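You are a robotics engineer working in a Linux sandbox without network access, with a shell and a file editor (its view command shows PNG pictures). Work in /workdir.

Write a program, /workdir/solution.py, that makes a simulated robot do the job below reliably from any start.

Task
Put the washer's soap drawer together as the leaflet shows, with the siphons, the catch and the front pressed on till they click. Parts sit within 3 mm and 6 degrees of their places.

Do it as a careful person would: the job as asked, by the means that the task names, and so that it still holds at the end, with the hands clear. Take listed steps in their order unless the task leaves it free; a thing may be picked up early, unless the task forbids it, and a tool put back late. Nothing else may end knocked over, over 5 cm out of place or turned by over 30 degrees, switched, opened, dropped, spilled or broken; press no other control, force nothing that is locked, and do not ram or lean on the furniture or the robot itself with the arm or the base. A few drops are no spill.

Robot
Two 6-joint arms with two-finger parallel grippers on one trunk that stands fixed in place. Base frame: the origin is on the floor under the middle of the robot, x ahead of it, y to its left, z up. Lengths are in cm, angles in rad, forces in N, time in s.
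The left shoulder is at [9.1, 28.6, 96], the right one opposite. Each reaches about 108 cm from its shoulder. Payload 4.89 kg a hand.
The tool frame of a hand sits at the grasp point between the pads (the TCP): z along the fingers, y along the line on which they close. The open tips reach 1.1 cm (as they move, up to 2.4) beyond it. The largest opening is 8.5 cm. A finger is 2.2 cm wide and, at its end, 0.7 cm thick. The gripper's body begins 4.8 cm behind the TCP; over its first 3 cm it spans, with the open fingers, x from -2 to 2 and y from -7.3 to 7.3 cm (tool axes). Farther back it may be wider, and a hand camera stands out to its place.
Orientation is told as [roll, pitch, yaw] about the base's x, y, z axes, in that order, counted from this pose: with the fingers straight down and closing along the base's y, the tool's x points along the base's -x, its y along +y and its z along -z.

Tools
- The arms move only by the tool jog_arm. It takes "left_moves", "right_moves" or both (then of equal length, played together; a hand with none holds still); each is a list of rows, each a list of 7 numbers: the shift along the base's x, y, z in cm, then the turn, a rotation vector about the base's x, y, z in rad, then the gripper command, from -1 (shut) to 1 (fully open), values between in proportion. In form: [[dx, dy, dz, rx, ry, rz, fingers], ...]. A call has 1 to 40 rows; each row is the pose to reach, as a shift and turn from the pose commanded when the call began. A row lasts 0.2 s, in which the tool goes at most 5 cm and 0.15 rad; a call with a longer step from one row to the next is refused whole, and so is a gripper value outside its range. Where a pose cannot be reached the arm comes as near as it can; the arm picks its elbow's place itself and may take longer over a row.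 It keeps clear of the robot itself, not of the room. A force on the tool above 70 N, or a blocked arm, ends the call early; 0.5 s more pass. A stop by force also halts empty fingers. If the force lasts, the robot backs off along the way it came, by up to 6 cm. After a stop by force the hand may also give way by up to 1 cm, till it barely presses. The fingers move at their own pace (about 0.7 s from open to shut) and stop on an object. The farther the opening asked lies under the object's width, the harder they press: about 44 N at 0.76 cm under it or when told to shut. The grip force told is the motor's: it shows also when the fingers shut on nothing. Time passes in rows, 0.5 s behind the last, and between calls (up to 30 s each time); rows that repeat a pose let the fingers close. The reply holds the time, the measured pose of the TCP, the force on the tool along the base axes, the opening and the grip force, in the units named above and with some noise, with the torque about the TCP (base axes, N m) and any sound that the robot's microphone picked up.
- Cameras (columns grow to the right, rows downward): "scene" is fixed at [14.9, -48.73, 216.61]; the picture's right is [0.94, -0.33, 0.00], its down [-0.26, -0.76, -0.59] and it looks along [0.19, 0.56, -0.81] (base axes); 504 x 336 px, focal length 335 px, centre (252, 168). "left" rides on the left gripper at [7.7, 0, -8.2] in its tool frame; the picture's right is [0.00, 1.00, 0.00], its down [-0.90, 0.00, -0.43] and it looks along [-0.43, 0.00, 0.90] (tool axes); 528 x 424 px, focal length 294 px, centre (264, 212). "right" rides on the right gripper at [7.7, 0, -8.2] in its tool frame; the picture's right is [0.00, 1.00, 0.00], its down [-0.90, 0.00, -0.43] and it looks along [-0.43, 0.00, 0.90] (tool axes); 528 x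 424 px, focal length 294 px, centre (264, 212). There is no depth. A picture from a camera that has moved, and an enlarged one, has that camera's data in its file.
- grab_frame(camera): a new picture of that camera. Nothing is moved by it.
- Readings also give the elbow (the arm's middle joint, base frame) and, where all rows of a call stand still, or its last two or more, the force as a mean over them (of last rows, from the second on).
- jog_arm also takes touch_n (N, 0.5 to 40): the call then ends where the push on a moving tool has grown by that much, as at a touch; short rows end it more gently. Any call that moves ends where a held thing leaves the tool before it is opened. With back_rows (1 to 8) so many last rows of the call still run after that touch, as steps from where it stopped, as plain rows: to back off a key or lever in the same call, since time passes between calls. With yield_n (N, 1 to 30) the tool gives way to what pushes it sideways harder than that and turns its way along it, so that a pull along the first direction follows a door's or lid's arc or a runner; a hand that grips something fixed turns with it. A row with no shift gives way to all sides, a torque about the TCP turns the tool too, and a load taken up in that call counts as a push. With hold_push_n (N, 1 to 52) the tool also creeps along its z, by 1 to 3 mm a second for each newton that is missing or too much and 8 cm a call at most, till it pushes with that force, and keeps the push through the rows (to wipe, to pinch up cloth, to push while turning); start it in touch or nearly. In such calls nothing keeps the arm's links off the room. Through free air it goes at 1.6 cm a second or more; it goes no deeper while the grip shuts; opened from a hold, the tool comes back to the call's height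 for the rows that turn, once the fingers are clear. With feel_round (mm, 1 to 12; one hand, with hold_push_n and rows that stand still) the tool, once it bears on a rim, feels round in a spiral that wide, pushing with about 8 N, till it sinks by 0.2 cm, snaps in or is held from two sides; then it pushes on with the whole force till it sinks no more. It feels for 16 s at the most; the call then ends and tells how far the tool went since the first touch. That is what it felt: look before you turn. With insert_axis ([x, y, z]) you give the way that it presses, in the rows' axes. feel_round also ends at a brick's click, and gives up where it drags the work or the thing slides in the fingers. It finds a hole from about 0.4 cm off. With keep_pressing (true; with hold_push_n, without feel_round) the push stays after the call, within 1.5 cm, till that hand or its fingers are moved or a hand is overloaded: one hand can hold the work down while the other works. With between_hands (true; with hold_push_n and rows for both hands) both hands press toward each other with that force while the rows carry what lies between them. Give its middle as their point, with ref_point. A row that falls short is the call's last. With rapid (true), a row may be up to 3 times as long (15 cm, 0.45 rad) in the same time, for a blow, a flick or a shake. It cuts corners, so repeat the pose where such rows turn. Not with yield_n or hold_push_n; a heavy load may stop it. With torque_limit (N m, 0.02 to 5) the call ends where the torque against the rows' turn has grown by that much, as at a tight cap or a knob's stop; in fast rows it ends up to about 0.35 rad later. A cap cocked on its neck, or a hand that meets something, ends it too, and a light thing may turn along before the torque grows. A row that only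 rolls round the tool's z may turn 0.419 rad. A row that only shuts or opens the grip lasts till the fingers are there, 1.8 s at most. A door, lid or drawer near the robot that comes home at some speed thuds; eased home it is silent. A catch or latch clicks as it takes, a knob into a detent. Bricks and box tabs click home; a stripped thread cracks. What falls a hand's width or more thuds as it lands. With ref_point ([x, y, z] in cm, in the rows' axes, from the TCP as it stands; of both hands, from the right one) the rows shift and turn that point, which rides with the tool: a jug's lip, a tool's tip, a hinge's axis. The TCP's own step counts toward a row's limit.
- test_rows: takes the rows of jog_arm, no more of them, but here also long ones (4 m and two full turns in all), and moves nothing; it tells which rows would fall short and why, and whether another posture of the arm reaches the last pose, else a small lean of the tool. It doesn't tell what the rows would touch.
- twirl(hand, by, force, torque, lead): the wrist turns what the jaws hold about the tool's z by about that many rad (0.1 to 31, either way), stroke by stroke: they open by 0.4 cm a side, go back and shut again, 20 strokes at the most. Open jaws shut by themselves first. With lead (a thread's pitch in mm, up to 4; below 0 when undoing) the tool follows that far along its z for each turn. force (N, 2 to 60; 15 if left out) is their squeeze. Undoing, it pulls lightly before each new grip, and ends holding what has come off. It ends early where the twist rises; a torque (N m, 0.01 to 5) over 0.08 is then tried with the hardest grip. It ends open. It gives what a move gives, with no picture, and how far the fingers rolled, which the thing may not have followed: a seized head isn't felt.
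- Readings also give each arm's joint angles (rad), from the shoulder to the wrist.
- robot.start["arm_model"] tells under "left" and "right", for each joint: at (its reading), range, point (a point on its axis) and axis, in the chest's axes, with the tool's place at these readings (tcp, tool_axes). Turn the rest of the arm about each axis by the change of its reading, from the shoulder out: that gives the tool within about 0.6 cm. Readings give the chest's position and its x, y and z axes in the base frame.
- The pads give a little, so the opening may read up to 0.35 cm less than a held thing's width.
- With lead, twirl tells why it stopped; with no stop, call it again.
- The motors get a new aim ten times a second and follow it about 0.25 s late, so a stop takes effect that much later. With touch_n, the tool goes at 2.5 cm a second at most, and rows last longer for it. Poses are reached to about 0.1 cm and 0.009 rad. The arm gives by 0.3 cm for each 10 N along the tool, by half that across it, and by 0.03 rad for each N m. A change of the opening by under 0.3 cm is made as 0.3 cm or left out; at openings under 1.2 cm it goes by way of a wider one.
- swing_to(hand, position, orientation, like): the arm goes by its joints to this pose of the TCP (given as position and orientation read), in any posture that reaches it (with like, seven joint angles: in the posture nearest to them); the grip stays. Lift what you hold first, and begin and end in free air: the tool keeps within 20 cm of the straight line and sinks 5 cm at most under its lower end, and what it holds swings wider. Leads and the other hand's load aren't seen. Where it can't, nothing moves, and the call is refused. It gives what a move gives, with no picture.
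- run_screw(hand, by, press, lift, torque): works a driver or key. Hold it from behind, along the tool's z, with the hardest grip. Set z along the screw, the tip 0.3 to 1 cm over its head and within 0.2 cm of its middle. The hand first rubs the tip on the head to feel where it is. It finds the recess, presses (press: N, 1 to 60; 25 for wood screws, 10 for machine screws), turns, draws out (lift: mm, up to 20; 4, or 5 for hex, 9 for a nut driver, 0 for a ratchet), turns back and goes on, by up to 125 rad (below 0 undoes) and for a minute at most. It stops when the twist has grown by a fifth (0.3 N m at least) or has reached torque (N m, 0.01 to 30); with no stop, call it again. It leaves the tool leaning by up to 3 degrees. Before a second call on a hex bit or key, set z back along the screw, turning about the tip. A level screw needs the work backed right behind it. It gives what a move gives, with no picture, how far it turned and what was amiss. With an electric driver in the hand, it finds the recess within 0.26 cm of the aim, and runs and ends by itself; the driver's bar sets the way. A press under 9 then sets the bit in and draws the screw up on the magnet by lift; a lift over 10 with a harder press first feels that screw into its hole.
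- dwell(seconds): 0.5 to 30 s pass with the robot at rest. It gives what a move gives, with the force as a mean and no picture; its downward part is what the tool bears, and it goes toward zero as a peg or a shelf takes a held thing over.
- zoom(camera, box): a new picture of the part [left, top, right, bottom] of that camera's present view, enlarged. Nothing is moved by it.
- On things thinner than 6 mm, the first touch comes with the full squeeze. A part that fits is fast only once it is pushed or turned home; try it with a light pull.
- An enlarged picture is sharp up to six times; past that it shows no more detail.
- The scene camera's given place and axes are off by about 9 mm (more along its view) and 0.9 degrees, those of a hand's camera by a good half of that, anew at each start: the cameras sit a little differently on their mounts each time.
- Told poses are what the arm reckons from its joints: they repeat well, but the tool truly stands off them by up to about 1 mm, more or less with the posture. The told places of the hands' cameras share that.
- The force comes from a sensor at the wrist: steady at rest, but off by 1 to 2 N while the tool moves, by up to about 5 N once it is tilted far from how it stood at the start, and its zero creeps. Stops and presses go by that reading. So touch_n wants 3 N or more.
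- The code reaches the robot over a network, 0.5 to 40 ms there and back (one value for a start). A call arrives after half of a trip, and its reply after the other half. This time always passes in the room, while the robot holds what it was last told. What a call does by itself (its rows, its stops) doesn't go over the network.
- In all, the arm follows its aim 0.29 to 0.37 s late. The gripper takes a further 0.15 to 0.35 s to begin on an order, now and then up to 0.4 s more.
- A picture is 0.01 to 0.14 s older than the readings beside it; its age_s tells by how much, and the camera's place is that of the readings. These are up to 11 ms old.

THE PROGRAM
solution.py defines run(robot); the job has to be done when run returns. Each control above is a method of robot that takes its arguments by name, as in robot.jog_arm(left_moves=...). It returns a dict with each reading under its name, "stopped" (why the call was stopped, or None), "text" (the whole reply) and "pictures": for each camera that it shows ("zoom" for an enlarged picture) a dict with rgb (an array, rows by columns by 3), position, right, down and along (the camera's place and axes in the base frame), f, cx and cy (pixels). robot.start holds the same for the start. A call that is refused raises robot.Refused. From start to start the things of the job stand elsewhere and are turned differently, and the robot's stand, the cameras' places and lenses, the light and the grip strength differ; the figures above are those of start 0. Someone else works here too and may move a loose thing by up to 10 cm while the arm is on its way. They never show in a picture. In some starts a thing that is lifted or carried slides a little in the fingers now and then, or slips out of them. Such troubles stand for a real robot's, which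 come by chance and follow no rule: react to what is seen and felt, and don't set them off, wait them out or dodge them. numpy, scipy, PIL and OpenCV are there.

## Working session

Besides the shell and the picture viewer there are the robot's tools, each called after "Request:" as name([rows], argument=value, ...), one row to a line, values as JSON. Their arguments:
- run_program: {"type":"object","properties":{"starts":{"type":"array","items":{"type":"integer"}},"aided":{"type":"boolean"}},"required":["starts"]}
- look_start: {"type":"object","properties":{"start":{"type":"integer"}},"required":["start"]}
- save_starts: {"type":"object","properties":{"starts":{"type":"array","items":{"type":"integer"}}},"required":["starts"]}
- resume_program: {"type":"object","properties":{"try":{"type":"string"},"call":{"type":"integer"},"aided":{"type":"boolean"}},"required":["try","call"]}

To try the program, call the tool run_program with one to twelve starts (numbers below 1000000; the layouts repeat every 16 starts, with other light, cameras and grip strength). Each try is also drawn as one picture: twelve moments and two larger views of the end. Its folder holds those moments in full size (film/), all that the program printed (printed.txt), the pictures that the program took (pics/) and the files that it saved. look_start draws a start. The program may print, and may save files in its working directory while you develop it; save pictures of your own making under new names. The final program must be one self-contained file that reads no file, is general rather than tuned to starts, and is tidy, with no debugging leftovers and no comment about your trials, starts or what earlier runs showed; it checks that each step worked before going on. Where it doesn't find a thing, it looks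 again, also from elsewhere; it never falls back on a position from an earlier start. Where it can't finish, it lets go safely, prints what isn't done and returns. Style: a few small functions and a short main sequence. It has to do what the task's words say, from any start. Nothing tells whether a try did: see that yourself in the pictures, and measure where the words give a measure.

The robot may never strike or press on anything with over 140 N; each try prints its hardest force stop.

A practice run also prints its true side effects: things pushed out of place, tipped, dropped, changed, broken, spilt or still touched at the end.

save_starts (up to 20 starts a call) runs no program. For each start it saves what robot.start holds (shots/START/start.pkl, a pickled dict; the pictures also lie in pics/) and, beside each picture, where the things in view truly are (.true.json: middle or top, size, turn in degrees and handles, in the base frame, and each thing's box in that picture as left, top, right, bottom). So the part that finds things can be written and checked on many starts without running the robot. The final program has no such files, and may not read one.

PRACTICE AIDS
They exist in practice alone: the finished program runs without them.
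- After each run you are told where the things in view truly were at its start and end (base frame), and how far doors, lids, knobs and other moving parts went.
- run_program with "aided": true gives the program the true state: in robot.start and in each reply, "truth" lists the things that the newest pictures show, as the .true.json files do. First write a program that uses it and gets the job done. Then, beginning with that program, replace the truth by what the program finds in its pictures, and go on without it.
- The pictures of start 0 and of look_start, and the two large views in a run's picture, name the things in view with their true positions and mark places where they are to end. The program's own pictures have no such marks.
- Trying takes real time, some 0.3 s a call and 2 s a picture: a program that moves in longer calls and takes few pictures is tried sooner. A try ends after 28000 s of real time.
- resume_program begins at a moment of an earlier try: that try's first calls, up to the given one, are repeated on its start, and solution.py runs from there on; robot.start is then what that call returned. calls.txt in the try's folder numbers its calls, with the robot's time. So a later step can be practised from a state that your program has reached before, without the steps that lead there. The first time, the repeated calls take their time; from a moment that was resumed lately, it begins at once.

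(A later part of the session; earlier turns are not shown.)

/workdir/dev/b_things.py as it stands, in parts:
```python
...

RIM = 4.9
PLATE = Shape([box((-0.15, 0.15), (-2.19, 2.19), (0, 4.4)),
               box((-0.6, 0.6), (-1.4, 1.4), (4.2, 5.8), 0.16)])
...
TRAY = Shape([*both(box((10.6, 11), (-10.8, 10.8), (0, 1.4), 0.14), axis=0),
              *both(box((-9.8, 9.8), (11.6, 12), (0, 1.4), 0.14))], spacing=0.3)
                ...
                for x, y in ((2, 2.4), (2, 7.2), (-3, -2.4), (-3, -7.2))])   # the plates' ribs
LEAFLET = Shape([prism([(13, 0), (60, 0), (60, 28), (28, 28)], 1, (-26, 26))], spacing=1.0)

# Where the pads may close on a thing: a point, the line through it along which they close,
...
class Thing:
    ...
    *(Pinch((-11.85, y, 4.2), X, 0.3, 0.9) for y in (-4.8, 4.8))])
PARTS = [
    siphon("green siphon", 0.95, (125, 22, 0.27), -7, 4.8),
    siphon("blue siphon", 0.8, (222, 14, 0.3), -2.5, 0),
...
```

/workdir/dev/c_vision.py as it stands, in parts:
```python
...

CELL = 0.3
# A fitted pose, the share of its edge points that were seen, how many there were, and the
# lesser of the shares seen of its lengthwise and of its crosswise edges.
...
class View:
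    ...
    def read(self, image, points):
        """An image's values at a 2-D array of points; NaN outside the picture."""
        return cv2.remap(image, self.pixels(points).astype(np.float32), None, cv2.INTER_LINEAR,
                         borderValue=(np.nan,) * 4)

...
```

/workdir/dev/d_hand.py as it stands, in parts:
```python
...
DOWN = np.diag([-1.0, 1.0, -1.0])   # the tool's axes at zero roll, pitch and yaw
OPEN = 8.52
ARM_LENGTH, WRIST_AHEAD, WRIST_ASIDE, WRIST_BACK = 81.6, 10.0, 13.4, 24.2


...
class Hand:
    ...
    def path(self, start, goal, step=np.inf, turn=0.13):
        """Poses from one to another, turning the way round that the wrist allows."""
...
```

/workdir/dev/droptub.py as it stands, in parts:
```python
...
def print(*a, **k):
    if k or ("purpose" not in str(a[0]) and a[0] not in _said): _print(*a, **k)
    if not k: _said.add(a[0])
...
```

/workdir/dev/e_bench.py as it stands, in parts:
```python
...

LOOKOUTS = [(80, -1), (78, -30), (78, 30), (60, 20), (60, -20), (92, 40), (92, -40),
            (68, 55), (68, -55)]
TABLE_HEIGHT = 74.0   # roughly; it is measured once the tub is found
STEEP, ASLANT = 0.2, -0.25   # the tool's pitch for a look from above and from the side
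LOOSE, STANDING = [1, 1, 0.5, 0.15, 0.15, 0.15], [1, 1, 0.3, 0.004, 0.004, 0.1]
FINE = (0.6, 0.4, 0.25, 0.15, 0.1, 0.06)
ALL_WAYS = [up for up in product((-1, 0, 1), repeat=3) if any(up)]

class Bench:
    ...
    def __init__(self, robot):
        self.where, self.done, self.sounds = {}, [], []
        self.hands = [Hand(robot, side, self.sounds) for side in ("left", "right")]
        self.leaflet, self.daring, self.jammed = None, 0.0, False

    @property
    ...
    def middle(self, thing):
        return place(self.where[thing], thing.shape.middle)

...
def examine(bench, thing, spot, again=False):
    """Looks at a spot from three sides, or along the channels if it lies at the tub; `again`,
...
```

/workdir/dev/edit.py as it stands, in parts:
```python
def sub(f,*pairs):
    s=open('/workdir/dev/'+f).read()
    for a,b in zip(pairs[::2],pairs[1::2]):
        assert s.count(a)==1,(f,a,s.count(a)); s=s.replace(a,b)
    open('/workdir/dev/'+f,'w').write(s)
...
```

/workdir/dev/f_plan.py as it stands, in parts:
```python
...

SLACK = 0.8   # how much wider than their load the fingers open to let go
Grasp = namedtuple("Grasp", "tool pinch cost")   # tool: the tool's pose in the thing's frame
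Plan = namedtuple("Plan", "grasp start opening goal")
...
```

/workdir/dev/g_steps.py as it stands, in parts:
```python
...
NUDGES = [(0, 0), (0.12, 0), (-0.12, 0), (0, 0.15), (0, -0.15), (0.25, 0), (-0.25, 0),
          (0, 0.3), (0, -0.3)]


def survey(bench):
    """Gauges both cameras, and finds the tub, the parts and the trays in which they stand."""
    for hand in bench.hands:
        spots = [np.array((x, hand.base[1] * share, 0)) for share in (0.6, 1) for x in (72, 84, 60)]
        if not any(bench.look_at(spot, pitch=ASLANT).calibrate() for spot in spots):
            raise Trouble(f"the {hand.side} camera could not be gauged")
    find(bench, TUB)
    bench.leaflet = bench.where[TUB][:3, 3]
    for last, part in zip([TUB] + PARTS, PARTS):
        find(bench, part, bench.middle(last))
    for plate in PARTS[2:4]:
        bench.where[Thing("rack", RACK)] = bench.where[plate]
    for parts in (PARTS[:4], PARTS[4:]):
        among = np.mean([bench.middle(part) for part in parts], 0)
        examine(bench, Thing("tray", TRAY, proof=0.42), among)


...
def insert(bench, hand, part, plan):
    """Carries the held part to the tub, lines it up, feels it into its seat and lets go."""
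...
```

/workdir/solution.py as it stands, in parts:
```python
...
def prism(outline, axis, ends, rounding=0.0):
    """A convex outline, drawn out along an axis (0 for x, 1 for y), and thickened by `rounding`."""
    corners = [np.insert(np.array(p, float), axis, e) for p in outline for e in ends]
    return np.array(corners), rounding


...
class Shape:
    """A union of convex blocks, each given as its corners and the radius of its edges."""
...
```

View /workdir/runs/029_start308/film.png

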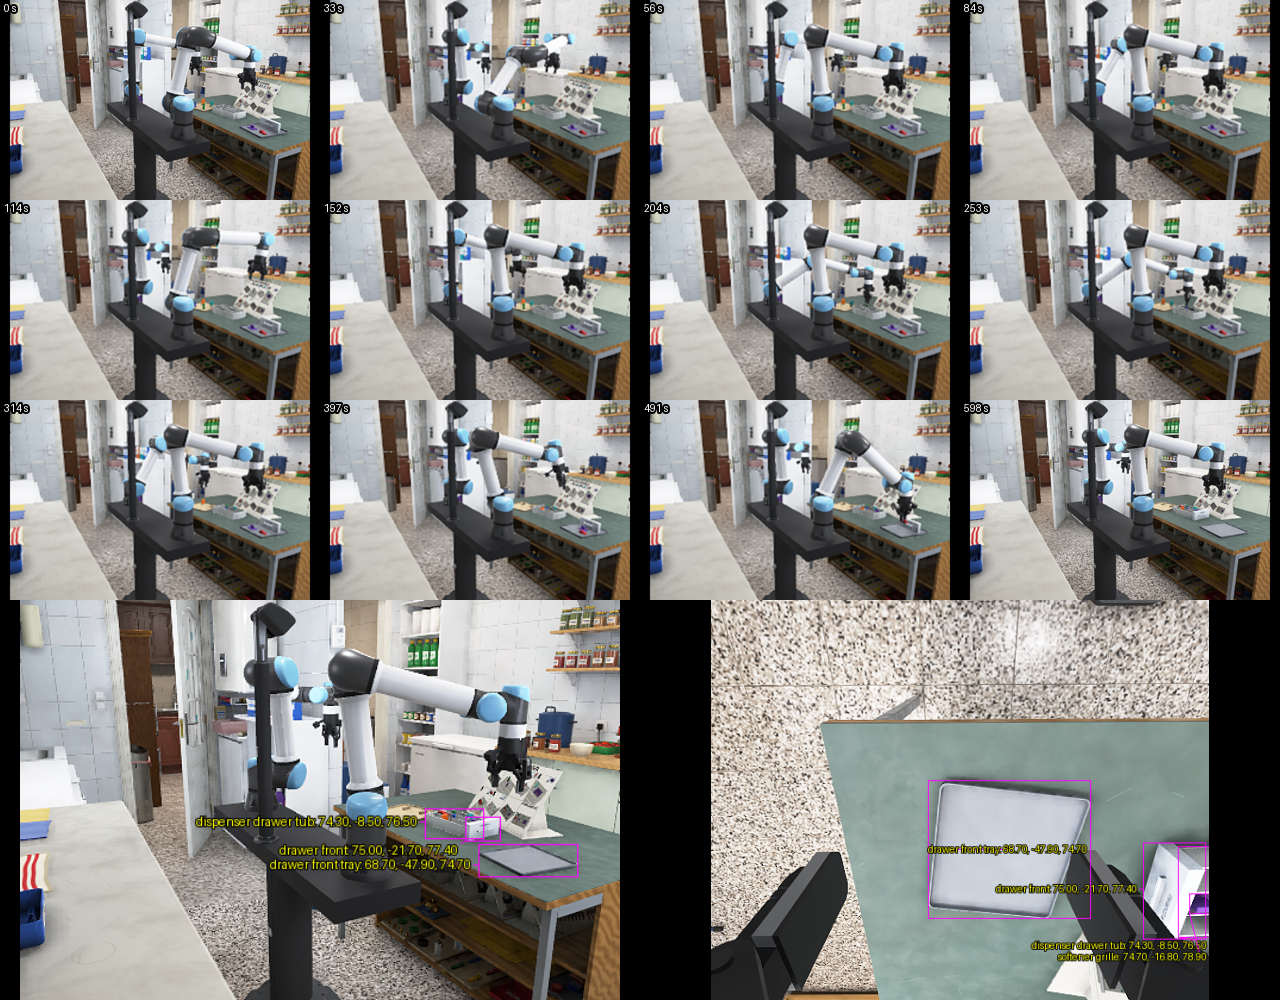

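Request:
run_program(starts=[312,313,314,315,316,317,318,319])

```text
start 312: the program ran to its end; ended at 677 s after 426 calls; force stops 0; side effects: none; picture: runs/030_start312/film.png
truly, at the start (base frame, cm): dispenser drawer tub middle [80.1, 3.5, 76.5], turned -76.0 degrees; orange gate middle [82.9, 37.7, 77.3], turned -111.0 degrees; teal baffle middle [79.4, 28.4, 77.3], turned -111.0 degrees; softener grille middle [68.6, -24.0, 75.7], turned -90.0 degrees; blue siphon middle [72.1, 41.8, 77.1], turned -111.0 degrees; green siphon middle [68.6, 32.4, 77.1], turned -111.0 degrees; release catch middle [68.5, -34.3, 75.2], turned -90.0 degrees; drawer front middle [78.5, -29.0, 77.8], turned 180.0 degrees; siphon tray middle [75.5, 35.1, 74.9], turned -111.0 degrees; drawer front tray middle [73.5, -29.0, 74.7], turned -90.0 degrees
truly, at the end (base frame, cm): dispenser drawer tub middle [79.0, 3.4, 76.5], turned -76.0 degrees; orange gate middle [73.5, 5.5, 77.3], turned -76.0 degrees; teal baffle middle [84.0, 3.0, 77.3], turned -76.0 degrees; softener grille middle [81.0, -4.7, 78.9], turned -76.0 degrees; blue siphon middle [78.3, 6.2, 77.1], turned -143.0 degrees; green siphon middle [81.9, 11.7, 77.1], turned -122.0 degrees; release catch middle [76.9, 11.9, 78.6], turned -76.0 degrees; drawer front middle [82.2, -9.5, 77.4], turned -76.0 degrees
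catch: the catch is not where it was
The drawer is put together.

start 313: the program ran to its end; ended at 793 s after 487 calls; force stops 0; side effects: none; picture: runs/030_start313/film.png
truly, at the start (base frame, cm): dispenser drawer tub middle [84.1, 3.4, 76.5], turned -101.0 degrees; orange gate middle [82.9, 40.6, 77.3], turned -77.0 degrees; teal baffle middle [85.2, 30.9, 77.3], turned -77.0 degrees; softener grille middle [73.4, -22.2, 75.7], turned -91.0 degrees; blue siphon middle [71.7, 38.0, 77.1], turned -77.0 degrees; green siphon middle [74.0, 28.2, 77.1], turned -77.0 degrees; release catch middle [73.2, -32.5, 75.2], turned -91.0 degrees; drawer front middle [83.2, -27.4, 77.8], turned 179.0 degrees; siphon tray middle [78.2, 34.4, 74.9], turned -77.0 degrees; drawer front tray middle [78.3, -27.3, 74.7], turned -91.0 degrees
truly, at the end (base frame, cm): dispenser drawer tub middle [77.2, -0.4, 76.5], turned -101.0 degrees; orange gate middle [73.1, 3.9, 77.3], turned -101.0 degrees; teal baffle middle [81.7, -2.9, 77.3], turned -101.0 degrees; softener grille middle [75.6, -8.5, 78.9], turned -101.0 degrees; blue siphon middle [77.8, 2.4, 77.1], turned -109.0 degrees; green siphon middle [83.3, 5.9, 77.1], turned -90.0 degrees; release catch middle [78.9, 8.2, 78.6], turned -101.0 degrees; drawer front middle [74.7, -13.4, 77.4], turned -101.0 degrees
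catch: the catch is not where it was
The drawer is put together.

start 314: the program ran to its end; ended at 582 s after 384 calls; force stops 0; side effects: none; picture: runs/030_start314/film.png
truly, at the start (base frame, cm): dispenser drawer tub middle [74.0, 1.6, 76.5], turned -103.0 degrees; orange gate middle [73.0, 40.3, 77.3], turned -116.0 degrees; teal baffle middle [68.6, 31.3, 77.3], turned -116.0 degrees; softener grille middle [64.7, -23.3, 75.7], turned -99.0 degrees; blue siphon middle [62.7, 45.4, 77.1], turned -116.0 degrees; green siphon middle [58.2, 36.4, 77.1], turned -116.0 degrees; release catch middle [63.0, -33.4, 75.2], turned -99.0 degrees; drawer front middle [73.7, -29.8, 77.8], turned 171.0 degrees; siphon tray middle [65.4, 38.5, 74.9], turned -116.0 degrees; drawer front tray middle [68.8, -29.0, 74.7], turned -99.0 degrees
truly, at the end (base frame, cm): dispenser drawer tub middle [74.0, 1.6, 76.5], turned -103.0 degrees; orange gate middle [70.1, 6.0, 77.3], turned -103.0 degrees; teal baffle middle [78.3, -1.1, 77.3], turned -103.0 degrees; softener grille middle [72.1, -6.5, 78.9], turned -103.0 degrees; blue siphon middle [74.7, 4.4, 77.1], turned -162.0 degrees; green siphon middle [80.4, 7.7, 77.1], turned -141.0 degrees; drawer front middle [70.9, -11.2, 77.4], turned -103.0 degrees; siphon tray middle [65.4, 38.5, 74.9], turned -116.0 degrees; drawer front tray middle [68.8, -29.0, 74.7], turned -99.0 degrees
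The drawer is put together.

start 315: the program ran to its end; ended at 762 s after 491 calls; force stops 0; side effects: none; picture: runs/030_start315/film.png
truly, at the start (base frame, cm): dispenser drawer tub middle [77.6, -9.1, 76.5], turned -104.0 degrees; orange gate middle [80.3, 28.8, 77.3], turned -98.0 degrees; teal baffle middle [78.9, 18.9, 77.3], turned -98.0 degrees; softener grille middle [69.1, -41.6, 75.7], turned -87.0 degrees; blue siphon middle [68.9, 30.4, 77.1], turned -98.0 degrees; green siphon middle [67.5, 20.5, 77.1], turned -98.0 degrees; release catch middle [69.7, -51.9, 75.2], turned -87.0 degrees; drawer front middle [79.3, -46.0, 77.8], turned -177.0 degrees; drawer front tray middle [74.3, -46.3, 74.7], turned -87.0 degrees; siphon tray middle [73.6, 24.7, 74.9], turned -98.0 degrees; drawer leaflet middle [105.9, -12.8, 87.3], turned -101.0 degrees
truly, at the end (base frame, cm): dispenser drawer tub middle [76.1, -5.3, 76.5], turned -104.0 degrees; orange gate middle [72.3, -0.8, 77.3], turned -104.0 degrees; teal baffle middle [80.4, -8.0, 77.3], turned -104.0 degrees; softener grille middle [74.1, -13.3, 78.9], turned -104.0 degrees; blue siphon middle [76.8, -2.5, 77.1], turned -122.0 degrees; green siphon middle [82.6, 0.7, 77.1], turned -117.0 degrees; release catch middle [78.3, 3.2, 78.6], turned -104.0 degrees; drawer front middle [72.9, -18.2, 77.4], turned -104.0 degrees; drawer front tray middle [74.3, -46.3, 74.7], turned -87.0 degrees
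catch: the catch is not where it was
The drawer is put together.

start 316: the program ran to its end; ended at 558 s after 362 calls; force stops 0; side effects: none; picture: runs/030_start316/film.png
truly, at the start (base frame, cm): dispenser drawer tub middle [75.2, -6.8, 76.5], turned -101.0 degrees; orange gate middle [80.8, 34.2, 77.3], turned -100.0 degrees; teal baffle middle [79.0, 24.3, 77.3], turned -100.0 degrees; softener grille middle [68.6, -37.5, 75.7], turned -73.0 degrees; blue siphon middle [69.4, 36.2, 77.1], turned -100.0 degrees; green siphon middle [67.7, 26.4, 77.1], turned -100.0 degrees; release catch middle [71.6, -47.3, 75.2], turned -73.0 degrees; drawer front middle [79.6, -39.4, 77.8], turned -163.0 degrees; siphon tray middle [74.0, 30.3, 74.9], turned -100.0 degrees; drawer front tray middle [74.9, -40.8, 74.7], turned -73.0 degrees
truly, at the end (base frame, cm): dispenser drawer tub middle [75.3, -6.6, 76.5], turned -101.0 degrees; orange gate middle [71.2, -2.4, 77.3], turned -101.0 degrees; teal baffle middle [79.7, -9.0, 77.3], turned -101.0 degrees; softener grille middle [73.6, -14.7, 78.9], turned -101.0 degrees; blue siphon middle [75.8, -3.7, 77.1], turned -127.0 degrees; green siphon middle [81.4, -0.3, 77.1], turned -126.0 degrees; release catch middle [77.0, 2.1, 78.6], turned -101.0 degrees; drawer front middle [72.7, -19.6, 77.4], turned -101.0 degrees; drawer front tray middle [74.9, -40.8, 74.7], turned -73.0 degrees
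The drawer is put together.

start 317: the program ran to its end; ended at 571 s after 382 calls; force stops 0; side effects: none; picture: runs/030_start317/film.png
truly, at the start (base frame, cm): dispenser drawer tub middle [73.5, 4.0, 76.5], turned -109.0 degrees; orange gate middle [77.4, 43.7, 77.3], turned -107.0 degrees; teal baffle middle [74.4, 34.1, 77.3], turned -107.0 degrees; softener grille middle [65.1, -22.6, 75.7], turned -94.0 degrees; blue siphon middle [66.4, 47.1, 77.1], turned -107.0 degrees; green siphon middle [63.5, 37.5, 77.1], turned -107.0 degrees; release catch middle [64.4, -32.9, 75.2], turned -94.0 degrees; drawer front middle [74.7, -28.3, 77.8], turned 176.0 degrees; drawer front tray middle [69.8, -27.9, 74.7], turned -94.0 degrees; siphon tray middle [70.2, 40.7, 74.9], turned -107.0 degrees; drawer leaflet middle [98.2, 0.6, 87.3], turned -89.0 degrees
truly, at the end (base frame, cm): dispenser drawer tub middle [73.9, 3.8, 76.5], turned -109.0 degrees; orange gate middle [70.5, 8.6, 77.3], turned -109.0 degrees; teal baffle middle [77.8, 0.7, 77.3], turned -109.0 degrees; softener grille middle [71.0, -4.0, 78.9], turned -109.0 degrees; blue siphon middle [74.8, 6.6, 77.1], turned -144.0 degrees; green siphon middle [80.8, 9.2, 77.1], turned -141.0 degrees; drawer front middle [69.5, -8.7, 77.4], turned -109.0 degrees; siphon tray middle [70.2, 40.7, 74.9], turned -107.0 degrees
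The drawer is put together.

start 318: the program ran to its end; ended at 615 s after 406 calls; force stops 0; side effects: none; picture: runs/030_start318/film.png
truly, at the start (base frame, cm): dispenser drawer tub middle [88.3, -0.8, 76.5], turned -88.0 degrees; orange gate middle [93.1, 35.9, 77.3], turned -97.0 degrees; teal baffle middle [91.8, 26.0, 77.3], turned -97.0 degrees; softener grille middle [82.5, -28.3, 75.7], turned -103.0 degrees; blue siphon middle [81.7, 37.4, 77.1], turned -97.0 degrees; green siphon middle [80.4, 27.5, 77.1], turned -97.0 degrees; release catch middle [80.3, -38.3, 75.2], turned -103.0 degrees; drawer front middle [91.1, -35.4, 77.8], turned 167.0 degrees; siphon tray middle [86.5, 31.7, 74.9], turned -97.0 degrees
truly, at the end (base frame, cm): dispenser drawer tub middle [78.0, -0.6, 76.5], turned -88.0 degrees; orange gate middle [73.1, 2.6, 77.3], turned -88.0 degrees; teal baffle middle [82.9, -2.0, 77.3], turned -88.0 degrees; softener grille middle [78.3, -8.9, 78.9], turned -88.0 degrees; blue siphon middle [77.9, 2.3, 77.1], turned -124.0 degrees; green siphon middle [82.5, 7.0, 77.1], turned -121.0 degrees; release catch middle [77.7, 8.2, 78.6], turned -88.0 degrees; drawer front middle [78.5, -13.8, 77.4], turned -88.0 degrees
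The drawer is put together.

start 319: the program ran to its end; ended at 613 s after 403 calls; force stops 0; side effects: none; picture: runs/030_start319/film.png
truly, at the start (base frame, cm): dispenser drawer tub middle [84.5, -3.5, 76.5], turned -105.0 degrees; orange gate middle [83.9, 39.5, 77.3], turned -72.0 degrees; teal baffle middle [87.0, 30.0, 77.3], turned -72.0 degrees; softener grille middle [73.5, -32.0, 75.7], turned -66.0 degrees; blue siphon middle [72.9, 35.9, 77.1], turned -72.0 degrees; green siphon middle [76.1, 26.4, 77.1], turned -72.0 degrees; release catch middle [77.7, -41.4, 75.2], turned -66.0 degrees; drawer front middle [84.6, -32.5, 77.8], turned -156.0 degrees; drawer front tray middle [80.1, -34.5, 74.7], turned -66.0 degrees; siphon tray middle [79.7, 32.9, 74.9], turned -72.0 degrees
truly, at the end (base frame, cm): dispenser drawer tub middle [77.3, -1.6, 76.5], turned -105.0 degrees; orange gate middle [73.5, 2.9, 77.3], turned -105.0 degrees; teal baffle middle [81.5, -4.4, 77.3], turned -105.0 degrees; softener grille middle [75.2, -9.7, 78.9], turned -105.0 degrees; blue siphon middle [78.1, 1.2, 77.1], turned -98.0 degrees; green siphon middle [83.9, 4.3, 77.1], turned -88.0 degrees; release catch middle [79.6, 6.9, 78.6], turned -105.0 degrees; drawer front middle [73.9, -14.4, 77.4], turned -105.0 degrees
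The drawer is put together.
```

```bash
cd /workdir; grep -H "TROUBLE\|REFUSED\|False" runs/030_*/log.txt | cut -c1-200; cat runs/030_start312/calls.txt | tail -3
```

```text
runs/030_start312/log.txt:[313   494] TROUBLE in track the catch is not where it was
runs/030_start313/log.txt:[336   544] TROUBLE in track the catch is not where it was
runs/030_start315/log.txt:[327   507] TROUBLE in track the catch is not where it was
424 669.2 s zoom
425 670.9 s jog_arm
426 676.6 s jog_arm
```

```bash
cd /workdir; python3 dev/sum.py runs/030_start31[35] | cut -c1-260; tail -5 solution.py | cut -c1-120
```

```text
== runs/030_start313
tub 3293/2168/90 | gre 307/0/98 | blu 243/0/98 | tea 107/-144/62 | ora 302/-181/82 | gri 520/-2/99 | cat 378/127/99 | fro 993/780/86 | tra 976/971/70 | tra 315/313/57 | 
88 green : TUB p0,0,-101>0,0,-101 c0.00 T90 T90 T91 p0,0,3>0,0,-10 c0.00 t80 t81 t52 | L96(+0.12,-0.07,-0) T90 L00(+0.03,-0.04,-0) T95 i 20 30*snap T95 ck68[0.00,-0.02,0.02]
159 blue s: p0,0,12>0,0,-22 c0.00 t85 t00 t52 | L97(-0.03,-0.06,-0) T93 L00(+0.08,-0.09,-1) T97 i 20 30*snap T98 ck86[-0.01,-0.03,0.03]
199 teal b: p0,0,-77>0,0,-101 c0.00 t94 t97 t66 | L91(-0.11,+0.12,-2) T99 L89(-0.00,-0.05,+1) T98 i 8 T99 ck77[-0.13,0.05,-0.02]
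247 orange: p0,0,-76>0,0,-101 c0.00 t81 t82 t66 | L77(-0.06,-0.19,-1) T95 L91(-0.00,-0.03,-0) T93 i 8 T94 ck72[-0.13,-0.01,-0.02]
288 grille: p0,0,89>0,0,79 c0.00 t00 t99 t98 | L00(+0.11,+0.02,+0) T88 L00(+0.01,-0.00,+0) T78 i 8 T91 ck00[-0.03,0.00,0.00]
328 catch : p0,0,89>0,0,79 c0.00 t97 t97 !!336 track the catch is not where it was ex99@78,-34,75 up-0.0,0.0,1.0
362 catch : NOPLAN NOPLAN p0,0,4>0,0,0 c1.45 t97 t96 t98 SETDOWN ex98@74,-30,75 up0.0,0.0,1.0
404 catch : p0,0,90>0,0,79 c0.00 t97 t97 t99 | L96(+0.15,+0.05,-1) T00 L95(-0.02,+0.05,-1) T99 i 20 30*snap T96 ck94[-0.01,-0.01,-0.02]
439 front : p0,0,-91>0,0,-11 c0.00 t98 t97 t95 | L96(+0.08,+0.07,-0) T96 L95(-0.00,-0.00,-0) T00 i i 20*snap T99 ck99[0.01,-0.01,-0.05]
== runs/030_start315
tub 3126/2030/88 | gre 245/0/89 | blu 236/0/97 | tea 120/-118/63 | ora 183/-105/70 | gri 518/38/99 | cat 382/134/99 | fro 1151/793/92 | tra 756/752/65 | tra 397/391/59 | 
88 green : TUB p0,0,76>0,0,76 c0.00 T94 T91 T99 p0,0,-7>0,0,-14 c0.00 t70 t77 t52 | L94(+0.00,-0.05,+0) T84 L00(+0.08,-0.09,-1) T90 i 20 30*snap T87 ck65[0.00,-0.02,0.02]
157 blue s: p0,0,-2>0,0,-25 c0.00 t70 t73 t50 | L92(+0.02,+0.02,+0) T92 L00(+0.08,-0.10,-1) T97 i 20*snap T98 ck85[-0.02,-0.03,0.04]
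192 teal b: p0,0,-98>0,0,-104 c0.00 t51 t79 t70 | L90(+0.02,-0.11,-1) T00 L90(-0.00,+0.01,-0) T98 i 8 T99 ck80[-0.10,-0.00,-0.04]
234 orange: p0,0,-98>0,0,-104 c0.00 t83 t86 t84 | L88(+0.01,-0.10,-2) T97 L88(-0.01,+0.01,+0) T90 i 8 T91 ck69[-0.18,0.05,-0.04]
279 grille: p0,0,93>0,0,76 c0.00 t00 t99 t00 | L99(+0.14,-0.05,-0) T90 L00(-0.00,+0.02,+1) T77 i 8 T91 ck00[-0.04,-0.00,0.00]
321 catch : p0,0,94>0,0,75 c0.00 t99 !!327 track the catch is not where it was ex88@77,-49,75 up0.0,-0.1,1.0
351 catch : NOPLAN NOPLAN p-1,5,10>0,0,-23 c2.15 t96 t98 t98 SETDOWN ex96@71,-50,75 up-0.0,0.0,1.0
393 catch : p0,0,68>0,0,75 c0.00 t94 t95 t98 | L96(+0.09,+0.00,-3) T00 L99(-0.02,+0.06,-1) T99 i 20*snap T99 ck96[-0.01,-0.00,-0.02]
437 front : p1,0,-87>0,0,-15 c0.00 t00 t97 t90 | L81(+0.14,+0.18,+1) T94 L98(+0.00,-0.01,+0) T00 i i 20*snap T99 ck00[-0.01,-0.01,-0.08]
for _n, _a in dict(examine=_a_examine, track=_a_track, track_load=_a_load, plan_move=_a_plan, check_seated=_a_check, sus
_run = run
def run(robot):
    try: _run(_Robot(robot))
    finally: _log("maxrss", _rss("VmHWM"), "cpu", _time.process_time()); _pickle.dump(_META, open("meta.pkl", "wb"))
```

```bash
cd /workdir; cat dev/droptub.py; python3 dev/dsum.py runs/028_start* | cut -c1-230
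```

```text
# ---- practice only: let parts fall once above the tub, and go on after a failure
_rng = np.random.default_rng()
_dropped = set()
_insert = insert
def insert(bench, hand, part, plan):
    if part in _dropped or part.name not in _DROP: return _insert(bench, hand, part, plan)
    _dropped.add(part)
    seat = inv(bench.where[TUB]) @ plan.goal
    end = bench.where[TUB] @ pose((3, 0, RIM + 3.5 - seat[2, 3])) @ seat @ inv(hand.grip)
    start = raised(hand.tool, end[2, 3] - hand.tool[2, 3])
    way = [t for t in hand.path(start, hand.nearer(end), 0.5) if (abs(place(inv(bench.where[TUB]), t[:3, 3])[:2]) < (12, 7)).all()] or [hand.nearer(end)]
    goal = way[_rng.integers(len(way))] if _rng.random() < .7 else way[-1]
    bench.travel(hand, hand.nearer(pose(_rng.normal(0, .7, 3) * (X + Y)) @ goal @ pose(turn=_rng.uniform(-.12, .12, 3))))
    _log("DROP", part.name, hand.tool[:3, 3]); hand.load = None; hand.fingers(OPEN)
    raise Trouble("dropped on purpose")
_fit = fit
def fit(bench, part):
    try: _fit(bench, part)
    except Trouble as t: print("FAILED", t); empty_hands(bench); bench.done.append(part); bench.where.pop(part)
_print = print; _said = set()
def print(*a, **k):
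    if k or ("purpose" not in str(a[0]) and a[0] not in _said): _print(*a, **k)
    if not k: _said.add(a[0])
ATTEMPTS = 7
_DROP = [p.name for p in _rng.permutation(PARTS[:6])[:4]]
256/182 green: (-4.3,5.0,3.1)0,0,1.0 OK
256/279 blue: (-7.3,0.9,3.5)0,0.5,0.8 track_load! set (-7.4,1.1,3.4)0.5,0,0.9 track_load! set advance! OK
256/481 teal: (-4.5,3.3,3.7)-0.1,-0.1,1.0 take! (-4.8,3.3,3.1)0,0.1,1.0 track_load! set (-4.7,3.4,3.2)-0.1,-0.1,1.0 OK
256/624 orange: (5.9,0.1,2.0)0.8,-0.6,0 set (27.6,11.6,1.0)1.0,0,0.1 set (27.5,11.6,1.0)1.0,0,0.1 set set OK
261/129 green: (-0.2,5.6,1.2)1.0,0,-0.1 set (-27.8,7.0,1.3)1.0,0,-0.1 set (-27.6,7.1,2.9)0,0,1.0 OK
261/380 teal: (5.8,4.8,1.8)-0.9,-0.1,-0.4ERR advance! x x x find! FAILED
261/538 orange: (2.0,-17.1,0.3)1.0,0,0.1 OK
261/656 catch: (-5.1,1.2,2.6)1.0,0,0 advance! (-5.0,1.1,2.6)0.9,0,-0.3 advance! (-5.1,1.1,2.7)1.0,0,0 advance! FAILED
274/184 blue: (-2.1,1.1,1.7)1.0,0,-0.1 set (-28.2,-0.1,1.6)1.0,0,-0.1 set (-28.4,-0.1,3.3)0,0,1.0 OK
274/405 orange: x (-3.8,-4.8,3.1)-0.5,0,0.8 OK
274/483 grille: (16.1,0.6,0.7)0,0,1.0 OK
274/569 catch: (-4.6,0.0,3.2)0.8,0,0.6ERR advance! (-4.6,-0.0,3.2)0.8,0,0.6ERR advance! x (-4.7,0.0,3.3)0.8,0,0.6ERR advance! FAILED
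276/108 green: (-15.7,3.0,1.7)1.0,0,0.2 set (-24.0,-7.1,2.6)0,0,1.0 OK
276/273 blue: (-5.3,0.1,1.2)1.0,0,-0.1 advance! (-5.3,0.1,1.2)1.0,0,-0.1 advance! (-5.3,0.1,1.2)1.0,0,-0.1 advance! FAILED
276/408 teal: (-6.3,14.2,2.7)0,0,-1.0ERR set (-28.3,-5.7,0.5)1.0,0,0.2 OK
276/603 grille: (18.6,-2.4,1.2)0,0,1.0 OK
279/180 green: (-4.0,5.2,3.1)0,0,1.0 OK
279/276 blue: (0.8,0.6,3.4)0,0,1.0 OK
279/397 orange: x x x (-11.1,-0.1,2.2)0.1,0.1,1.0ERR advance! x find! advance! find! FAILED
279/653 grille: (9.7,-0.0,3.6)-0.3,0,-0.9ERR set (32.9,7.3,1.5)0,0,1.0 OK
281/147 green: (-4.3,4.4,3.0)0,0,1.0 track! set (-5.3,4.6,2.9)-0.1,-0.1,1.0 OK
281/284 blue: x (1.0,0.7,2.9)-0.1,0.2,1.0ERR OK
281/421 orange: (2.9,-14.4,0.3)1.0,0,0.1 set (-28.7,-3.6,0.6)1.0,0,0.1 OK
281/541 grille: (11.4,0.8,3.8)0,0,-1.0ERR set (24.3,3.9,1.4)0,0,1.0 OK
283/160 blue: x (6.0,-0.4,1.1)1.0,0,-0.1 advance! (6.0,-0.4,1.1)1.0,0,-0.1 advance! (5.9,-0.4,1.1)1.0,0,-0.1 advance! FAILED
283/305 teal: (-18.6,4.7,1.4)1.0,-0.1,-0.1 take! (-18.6,4.6,1.5)1.0,-0.1,-0.1 take! (-18.8,4.6,1.5)1.0,-0.1,-0.1 set OK
283/495 orange: x x x x find! x find! FAILED
283/661 catch: x x x x x x find! FAILED
286/161 blue: (-8.0,-0.4,5.4)-1.0,0,0.2 set (-30.8,4.9,3.0)0,0,1.0 OK
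286/291 teal: (1.5,22.9,0.4)1.0,0,0.1 advance! (1.5,22.9,0.3)1.0,0,0.1 advance! (1.5,22.8,0.5)1.0,0,0.1 advance! FAILED
286/499 grille: (19.4,0.6,3.3)0,0.4,0.9ERR take! (19.0,1.3,1.3)0,0.4,-0.9 set (28.4,2.4,1.6)0,0.8,-0.6 set OK
286/728 catch: (-6.1,-0.0,0.8)0,-0.1,-1.0ERR advance! (-6.0,-0.1,0.9)-0.1,0.1,-1.0ERR advance! (-6.1,-0.1,0.8)0,-0.1,-1.0ERR advance! FAILED
```

```bash
cd /workdir/dev; cat > /tmp/e2.py <<'E'
import sys; sys.path.insert(0,'/workdir/dev')
from edit import *
sub('b_things.py',
'''LEAFLET = Shape([prism([(13, 0), (60, 0), (60, 28), (28, 28)], 1, (-26, 26))], spacing=1.0)
''','''# The room behind the tub that the hands leave to the leaflet.
LEAFLET = Shape([prism([(13, 0), (60, 0), (60, 28), (28, 28)], 1, (-26, 26))], spacing=1.0)
''',
'''PARTS = [
''','''PARTS = [   # in the leaflet's order
''',
'''RIM = 4.9
''','''RIM = 4.9   # the height of the tub's walls
''')
sub('c_vision.py','''CELL = 0.3
''','''CELL = 0.3   # the step of the coarse search
''')
sub('d_hand.py','''OPEN = 8.52
ARM_LENGTH,''','''OPEN = 8.52
SLACK = 0.8   # how much wider than their load the fingers open to let go
ARM_LENGTH,''')
sub('f_plan.py','''SLACK = 0.8   # how much wider than their load the fingers open to let go
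''','')
sub('e_bench.py',
'''LOOKOUTS = [(80, -1), (78, -30), (78, 30), (60, 20), (60, -20), (92, 40), (92, -40),
            (68, 55), (68, -55)]
''','''LOOKOUTS = [(80, -1), (78, -30), (78, 30), (60, 20), (60, -20), (92, 40), (92, -40),
            (68, 55), (68, -55)]   # views of these spots cover the table
''',
'''LOOSE, STANDING = [1, 1, 0.5, 0.15, 0.15, 0.15], [1, 1, 0.3, 0.004, 0.004, 0.1]
FINE = (0.6, 0.4, 0.25, 0.15, 0.1, 0.06)
''','''LOOSE = [1, 1, 0.5, 0.15, 0.15, 0.15]   # the doubt about a pose, if the thing may lie anyhow
STANDING = [1, 1, 0.3, 0.004, 0.004, 0.1]   # and if it stands level
FINE = (0.6, 0.4, 0.25, 0.15, 0.1, 0.06)   # how far edges are sought, round by round
''',
'''        self.leaflet, self.daring, self.jammed = None, 0.0, False
''','''        self.leaflet = None   # the spot behind which it stands
        self.daring = 0.0     # how far the choice of a grasp may stray from the easiest
        self.jammed = False   # whether the last press failed
''')
sub('g_steps.py',
'''        among = np.mean([bench.middle(part) for part in parts], 0)
        examine(bench, Thing("tray", TRAY, proof=0.42), among)
''','''        tray = Thing("tray", TRAY, proof=0.42)
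        among = np.mean([bench.middle(part) for part in parts], 0)
        if not examine(bench, tray, among):
            examine(bench, tray, among, again=True)
''',
'''          (0, 0.3), (0, -0.3)]
''','''          (0, 0.3), (0, -0.3)]   # where a part is offered to its seat, one after the other
''')
E
python3 /tmp/e2.py; cd ..; dev/build.sh; awk 'length>100' solution.py; cat > /tmp/unused.py <<'E'
import ast,re,collections
src=open('/workdir/solution.py').read(); t=ast.parse(src)
names=collections.Counter(re.findall(r'[A-Za-z_]\w*',src))
defs=set()
for n in ast.walk(t):
    if isinstance(n,(ast.FunctionDef,ast.ClassDef)): defs.add(n.name)
    if isinstance(n,ast.Name) and isinstance(n.ctx,ast.Store): defs.add(n.id)
    if isinstance(n,ast.alias): defs.add(n.asname or n.name)
    if isinstance(n,ast.Attribute) and isinstance(n.ctx,ast.Store): defs.add(n.attr)
    if isinstance(n,ast.arg): defs.add(n.arg)
print('once only:',[d for d in defs if names[d]<2])
for f in ast.walk(t):
    if isinstance(f,ast.FunctionDef):
        used={n.id for n in ast.walk(f) if isinstance(n,ast.Name) and isinstance(n.ctx,ast.Load)}
        st={n.id for n in ast.walk(f) if isinstance(n,ast.Name) and isinstance(n.ctx,ast.Store)}|{a.arg for a in f.args.args}
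        u=st-used-{'self','_'}
        if u: print(f.name,u)
print(sorted(((f.end_lineno-f.lineno+1,f.name) for f in ast.walk(t) if isinstance(f,ast.FunctionDef)),reverse=True)[:8])
E
python3 /tmp/unused.py; grep -n -i "open(\|pickle\|truth\|debug\|trial\|start [0-9]" solution.py; wc -l solution.py; tail -22 solution.py; cd /tmp && python3 -c "
import sys; sys.path.insert(0,'/workdir'); sys.dont_write_bytecode=True; import solution; print('imports')"
```

```text
once only: ['run']
edges {'up', 'outline_only'}
[(33, 'refine'), (27, 'guesses'), (27, 'bring_tub_near'), (24, 'plan_move'), (23, 'insert'), (21, 'trace'), (20, 'take'), (20, 'edges')]
1251 solution.py


def assemble(bench):
    survey(bench)
    for part in PARTS:
        fit(bench, part)


def withdraw(bench):
    for hand in bench.hands:
        bench.park(hand)


def run(robot):
    bench = Bench(robot)
    for stage in (assemble, empty_hands, withdraw):
        try:
            stage(bench)
        except (Trouble, robot.Refused) as trouble:
            print(f"Stopped: {trouble}")
    missing = [part.name for part in PARTS if part not in bench.done]
    print("Not fitted: " + ", ".join(missing) if missing else "The drawer is put together.")
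imports
```

Request:
run_program(starts=[400,401,402,403,404,405,406,407])

```text
start 400: the program ran to its end; ended at 878 s after 549 calls; force stops 0; side effects: none; picture: runs/031_start400/film.png
truly, at the start (base frame, cm): dispenser drawer tub middle [91.1, 6.5, 76.5], turned -107.0 degrees; orange gate middle [95.2, 49.8, 77.3], turned -91.0 degrees; teal baffle middle [95.1, 39.8, 77.3], turned -91.0 degrees; softener grille middle [85.3, -18.3, 75.7], turned -91.0 degrees; blue siphon middle [83.7, 49.9, 77.1], turned -91.0 degrees; green siphon middle [83.6, 39.9, 77.1], turned -91.0 degrees; release catch middle [85.1, -28.6, 75.2], turned -91.0 degrees; drawer front middle [95.1, -23.5, 77.8], turned 179.0 degrees
truly, at the end (base frame, cm): dispenser drawer tub middle [76.4, 2.7, 76.5], turned -90.0 degrees; orange gate middle [71.7, 6.1, 77.3], turned -90.0 degrees; teal baffle middle [81.3, 1.1, 77.3], turned -90.0 degrees; softener grille middle [76.4, -5.6, 78.9], turned -90.0 degrees; blue siphon middle [76.5, 5.6, 77.1], turned -126.0 degrees; green siphon middle [81.3, 10.1, 77.1], turned -107.0 degrees; release catch middle [76.5, 11.5, 78.6], turned -90.0 degrees; drawer front middle [76.4, -10.6, 77.4], turned -90.0 degrees
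catch: the catch is not where it was
front: the front slipped out of the fingers
The drawer is put together.

start 401: the program ran to its end; ended at 867 s after 530 calls; force stops 0; side effects: none; picture: runs/031_start401/film.png
truly, at the start (base frame, cm): dispenser drawer tub middle [80.1, -8.5, 76.5], turned -83.0 degrees; orange gate middle [80.3, 28.0, 77.3], turned -117.0 degrees; teal baffle middle [75.7, 19.1, 77.3], turned -117.0 degrees; softener grille middle [68.7, -36.1, 75.7], turned -88.0 degrees; blue siphon middle [70.0, 33.2, 77.1], turned -117.0 degrees; green siphon middle [65.5, 24.3, 77.1], turned -117.0 degrees; release catch middle [69.1, -46.3, 75.2], turned -88.0 degrees; drawer front middle [78.8, -40.7, 77.8], turned -178.0 degrees; siphon tray middle [72.6, 26.2, 74.9], turned -117.0 degrees; drawer front tray middle [73.9, -40.9, 74.7], turned -88.0 degrees
truly, at the end (base frame, cm): dispenser drawer tub middle [77.7, -4.3, 76.5], turned -82.0 degrees; orange gate middle [72.5, -1.5, 77.3], turned -82.0 degrees; teal baffle middle [82.6, -5.2, 77.3], turned 98.0 degrees; softener grille middle [78.8, -12.5, 78.9], turned -82.0 degrees; blue siphon middle [77.3, -1.4, 77.1], turned -146.0 degrees; green siphon middle [81.4, 3.7, 77.1], turned -130.0 degrees; release catch middle [76.5, 4.4, 78.6], turned -82.0 degrees; drawer front middle [79.4, -17.4, 77.4], turned -82.0 degrees; drawer front tray middle [73.9, -40.9, 74.7], turned -88.0 degrees
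teal baffle: the teal baffle slipped out of the fingers
front: the front slipped out of the fingers
The drawer is put together.

start 402: the program ran to its end; ended at 589 s after 400 calls; force stops 0; side effects: none; picture: runs/031_start402/film.png
truly, at the start (base frame, cm): dispenser drawer tub middle [78.4, 4.2, 76.5], turned -86.0 degrees; orange gate middle [77.9, 38.5, 77.3], turned -97.0 degrees; teal baffle middle [76.7, 28.6, 77.3], turned -97.0 degrees; softener grille middle [67.7, -27.7, 75.7], turned -67.0 degrees; blue siphon middle [66.4, 39.8, 77.1], turned -97.0 degrees; green siphon middle [65.3, 29.9, 77.1], turned -97.0 degrees; release catch middle [71.7, -37.2, 75.2], turned -67.0 degrees; drawer front middle [78.8, -28.5, 77.8], turned -157.0 degrees; drawer front tray middle [74.2, -30.4, 74.7], turned -67.0 degrees; siphon tray middle [71.3, 34.2, 74.9], turned -97.0 degrees
truly, at the end (base frame, cm): dispenser drawer tub middle [76.4, 4.4, 76.5], turned -86.0 degrees; orange gate middle [71.3, 7.4, 77.3], turned -86.0 degrees; teal baffle middle [81.2, 3.2, 77.3], turned -86.0 degrees; softener grille middle [77.0, -3.9, 78.9], turned -86.0 degrees; blue siphon middle [76.1, 7.3, 77.1], turned -125.0 degrees; green siphon middle [80.6, 12.1, 77.1], turned -107.0 degrees; release catch middle [75.7, 13.2, 78.6], turned -86.0 degrees; drawer front middle [77.3, -8.8, 77.4], turned -86.0 degrees; siphon tray middle [71.3, 34.2, 74.9], turned -97.0 degrees
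The drawer is put together.

start 403: the program ran to its end; ended at 532 s after 360 calls; force stops 0; side effects: none; picture: runs/031_start403/film.png
truly, at the start (base frame, cm): dispenser drawer tub middle [76.4, 0.1, 76.5], turned -71.0 degrees; orange gate middle [74.0, 41.6, 77.3], turned -65.0 degrees; teal baffle middle [78.1, 32.5, 77.3], turned -65.0 degrees; softener grille middle [70.2, -23.9, 75.7], turned -89.0 degrees; blue siphon middle [63.5, 36.8, 77.1], turned -65.0 degrees; green siphon middle [67.7, 27.7, 77.1], turned -65.0 degrees; release catch middle [70.4, -34.2, 75.2], turned -89.0 degrees; drawer front middle [80.3, -28.7, 77.8], turned -179.0 degrees; siphon tray middle [70.6, 34.6, 74.9], turned -65.0 degrees; drawer front tray middle [75.3, -28.8, 74.7], turned -89.0 degrees
truly, at the end (base frame, cm): dispenser drawer tub middle [76.5, -0.1, 76.5], turned -71.0 degrees; orange gate middle [70.8, 1.5, 77.3], turned -70.0 degrees; teal baffle middle [81.5, 0.0, 77.3], turned -71.0 degrees; softener grille middle [79.3, -7.9, 78.9], turned -70.0 degrees; blue siphon middle [75.5, 2.6, 77.1], turned -84.0 degrees; green siphon middle [78.6, 8.5, 77.1], turned -81.0 degrees; release catch middle [73.6, 8.2, 78.6], turned -70.0 degrees; drawer front middle [80.9, -12.6, 77.4], turned -71.0 degrees; siphon tray middle [70.6, 34.6, 74.9], turned -65.0 degrees
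The drawer is put together.

start 404: the program ran to its end; ended at 600 s after 390 calls; force stops 0; side effects: none; picture: runs/031_start404/film.png
truly, at the start (base frame, cm): dispenser drawer tub middle [74.1, -8.4, 76.5], turned -87.0 degrees; orange gate middle [73.5, 25.7, 77.3], turned -77.0 degrees; teal baffle middle [75.7, 15.9, 77.3], turned -77.0 degrees; softener grille middle [64.3, -42.3, 75.7], turned -97.0 degrees; blue siphon middle [62.3, 23.1, 77.1], turned -77.0 degrees; green siphon middle [64.5, 13.4, 77.1], turned -77.0 degrees; release catch middle [63.0, -52.5, 75.2], turned -97.0 degrees; drawer front middle [73.6, -48.5, 77.8], turned 173.0 degrees; drawer front tray middle [68.7, -47.9, 74.7], turned -97.0 degrees; siphon tray middle [68.7, 19.5, 74.9], turned -77.0 degrees; drawer leaflet middle [100.9, -12.9, 87.3], turned -104.0 degrees
truly, at the end (base frame, cm): dispenser drawer tub middle [74.2, -8.4, 76.5], turned -87.0 degrees; orange gate middle [69.2, -5.1, 77.3], turned -87.0 degrees; teal baffle middle [79.1, -9.7, 77.3], turned -87.0 degrees; softener grille middle [74.5, -16.6, 78.9], turned -87.0 degrees; blue siphon middle [74.0, -5.5, 77.1], turned -98.0 degrees; green siphon middle [78.6, -0.7, 77.1], turned -76.0 degrees; drawer front middle [74.8, -21.6, 77.4], turned -87.0 degrees; drawer front tray middle [68.7, -47.9, 74.7], turned -97.0 degrees
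The drawer is put together.

start 405: the program ran to its end; ended at 609 s after 398 calls; force stops 0; side effects: none; picture: runs/031_start405/film.png
truly, at the start (base frame, cm): dispenser drawer tub middle [89.9, 3.5, 76.5], turned -71.0 degrees; orange gate middle [87.8, 39.1, 77.3], turned -97.0 degrees; teal baffle middle [86.6, 29.2, 77.3], turned -97.0 degrees; softener grille middle [80.2, -23.2, 75.7], turned -93.0 degrees; blue siphon middle [76.4, 40.5, 77.1], turned -97.0 degrees; green siphon middle [75.2, 30.5, 77.1], turned -97.0 degrees; release catch middle [79.7, -33.4, 75.2], turned -93.0 degrees; drawer front middle [89.9, -28.7, 77.8], turned 177.0 degrees; drawer front tray middle [84.9, -28.4, 74.7], turned -93.0 degrees; siphon tray middle [81.3, 34.8, 74.9], turned -97.0 degrees
truly, at the end (base frame, cm): dispenser drawer tub middle [79.7, 3.3, 76.5], turned -71.0 degrees; orange gate middle [74.0, 4.9, 77.3], turned -71.0 degrees; teal baffle middle [84.7, 3.4, 77.3], turned -71.0 degrees; softener grille middle [82.4, -4.6, 78.9], turned -71.0 degrees; blue siphon middle [78.7, 6.0, 77.1], turned -121.0 degrees; green siphon middle [81.8, 11.8, 77.1], turned -112.0 degrees; release catch middle [76.8, 11.6, 78.6], turned -71.0 degrees; drawer front middle [84.0, -9.2, 77.4], turned -71.0 degrees
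The drawer is put together.

start 406: the program ran to its end; ended at 618 s after 407 calls; force stops 0; side effects: none; picture: runs/031_start406/film.png
truly, at the start (base frame, cm): dispenser drawer tub middle [77.8, 1.0, 76.5], turned -106.0 degrees; orange gate middle [81.6, 39.0, 77.3], turned -123.0 degrees; teal baffle middle [76.1, 30.6, 77.3], turned -123.0 degrees; softener grille middle [70.3, -22.5, 75.7], turned -98.0 degrees; blue siphon middle [72.0, 45.3, 77.1], turned -123.0 degrees; green siphon middle [66.5, 36.9, 77.1], turned -123.0 degrees; release catch middle [68.9, -32.7, 75.2], turned -98.0 degrees; drawer front middle [79.5, -28.8, 77.8], turned 172.0 degrees; drawer front tray middle [74.6, -28.1, 74.7], turned -98.0 degrees; siphon tray middle [73.8, 38.1, 74.9], turned -123.0 degrees
truly, at the end (base frame, cm): dispenser drawer tub middle [75.8, 0.9, 76.5], turned -106.0 degrees; orange gate middle [72.2, 5.5, 77.3], turned -106.0 degrees; teal baffle middle [80.0, -2.0, 77.3], turned -106.0 degrees; softener grille middle [73.6, -7.0, 78.9], turned -106.0 degrees; blue siphon middle [76.6, 3.7, 77.1], turned -151.0 degrees; green siphon middle [82.5, 6.7, 77.1], turned -143.0 degrees; release catch middle [78.2, 9.4, 78.6], turned -106.0 degrees; drawer front middle [72.2, -11.8, 77.4], turned -106.0 degrees; siphon tray middle [73.8, 38.1, 74.9], turned -123.0 degrees
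The drawer is put together.

start 407: the program ran to its end; ended at 614 s after 405 calls; force stops 0; side effects: none; picture: runs/031_start407/film.png
truly, at the start (base frame, cm): dispenser drawer tub middle [85.8, -4.1, 76.5], turned -94.0 degrees; orange gate middle [88.4, 35.0, 77.3], turned -75.0 degrees; teal baffle middle [91.0, 25.3, 77.3], turned -75.0 degrees; softener grille middle [79.4, -36.3, 75.7], turned -80.0 degrees; blue siphon middle [77.3, 32.0, 77.1], turned -75.0 degrees; green siphon middle [79.9, 22.4, 77.1], turned -75.0 degrees; release catch middle [81.1, -46.5, 75.2], turned -80.0 degrees; drawer front middle [90.0, -39.5, 77.8], turned -170.0 degrees; drawer front tray middle [85.1, -40.4, 74.7], turned -80.0 degrees; siphon tray middle [83.9, 28.6, 74.9], turned -75.0 degrees
truly, at the end (base frame, cm): dispenser drawer tub middle [77.7, -2.0, 76.5], turned -94.0 degrees; orange gate middle [73.1, 1.8, 77.3], turned -94.0 degrees; teal baffle middle [82.3, -3.8, 77.3], turned -94.0 degrees; softener grille middle [77.2, -10.3, 78.9], turned -94.0 degrees; blue siphon middle [77.9, 0.9, 77.1], turned -95.0 degrees; green siphon middle [82.9, 5.1, 77.1], turned -90.0 degrees; release catch middle [78.3, 6.8, 78.6], turned -93.0 degrees; drawer front middle [76.8, -15.2, 77.4], turned -94.0 degrees
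The drawer is put together.
```

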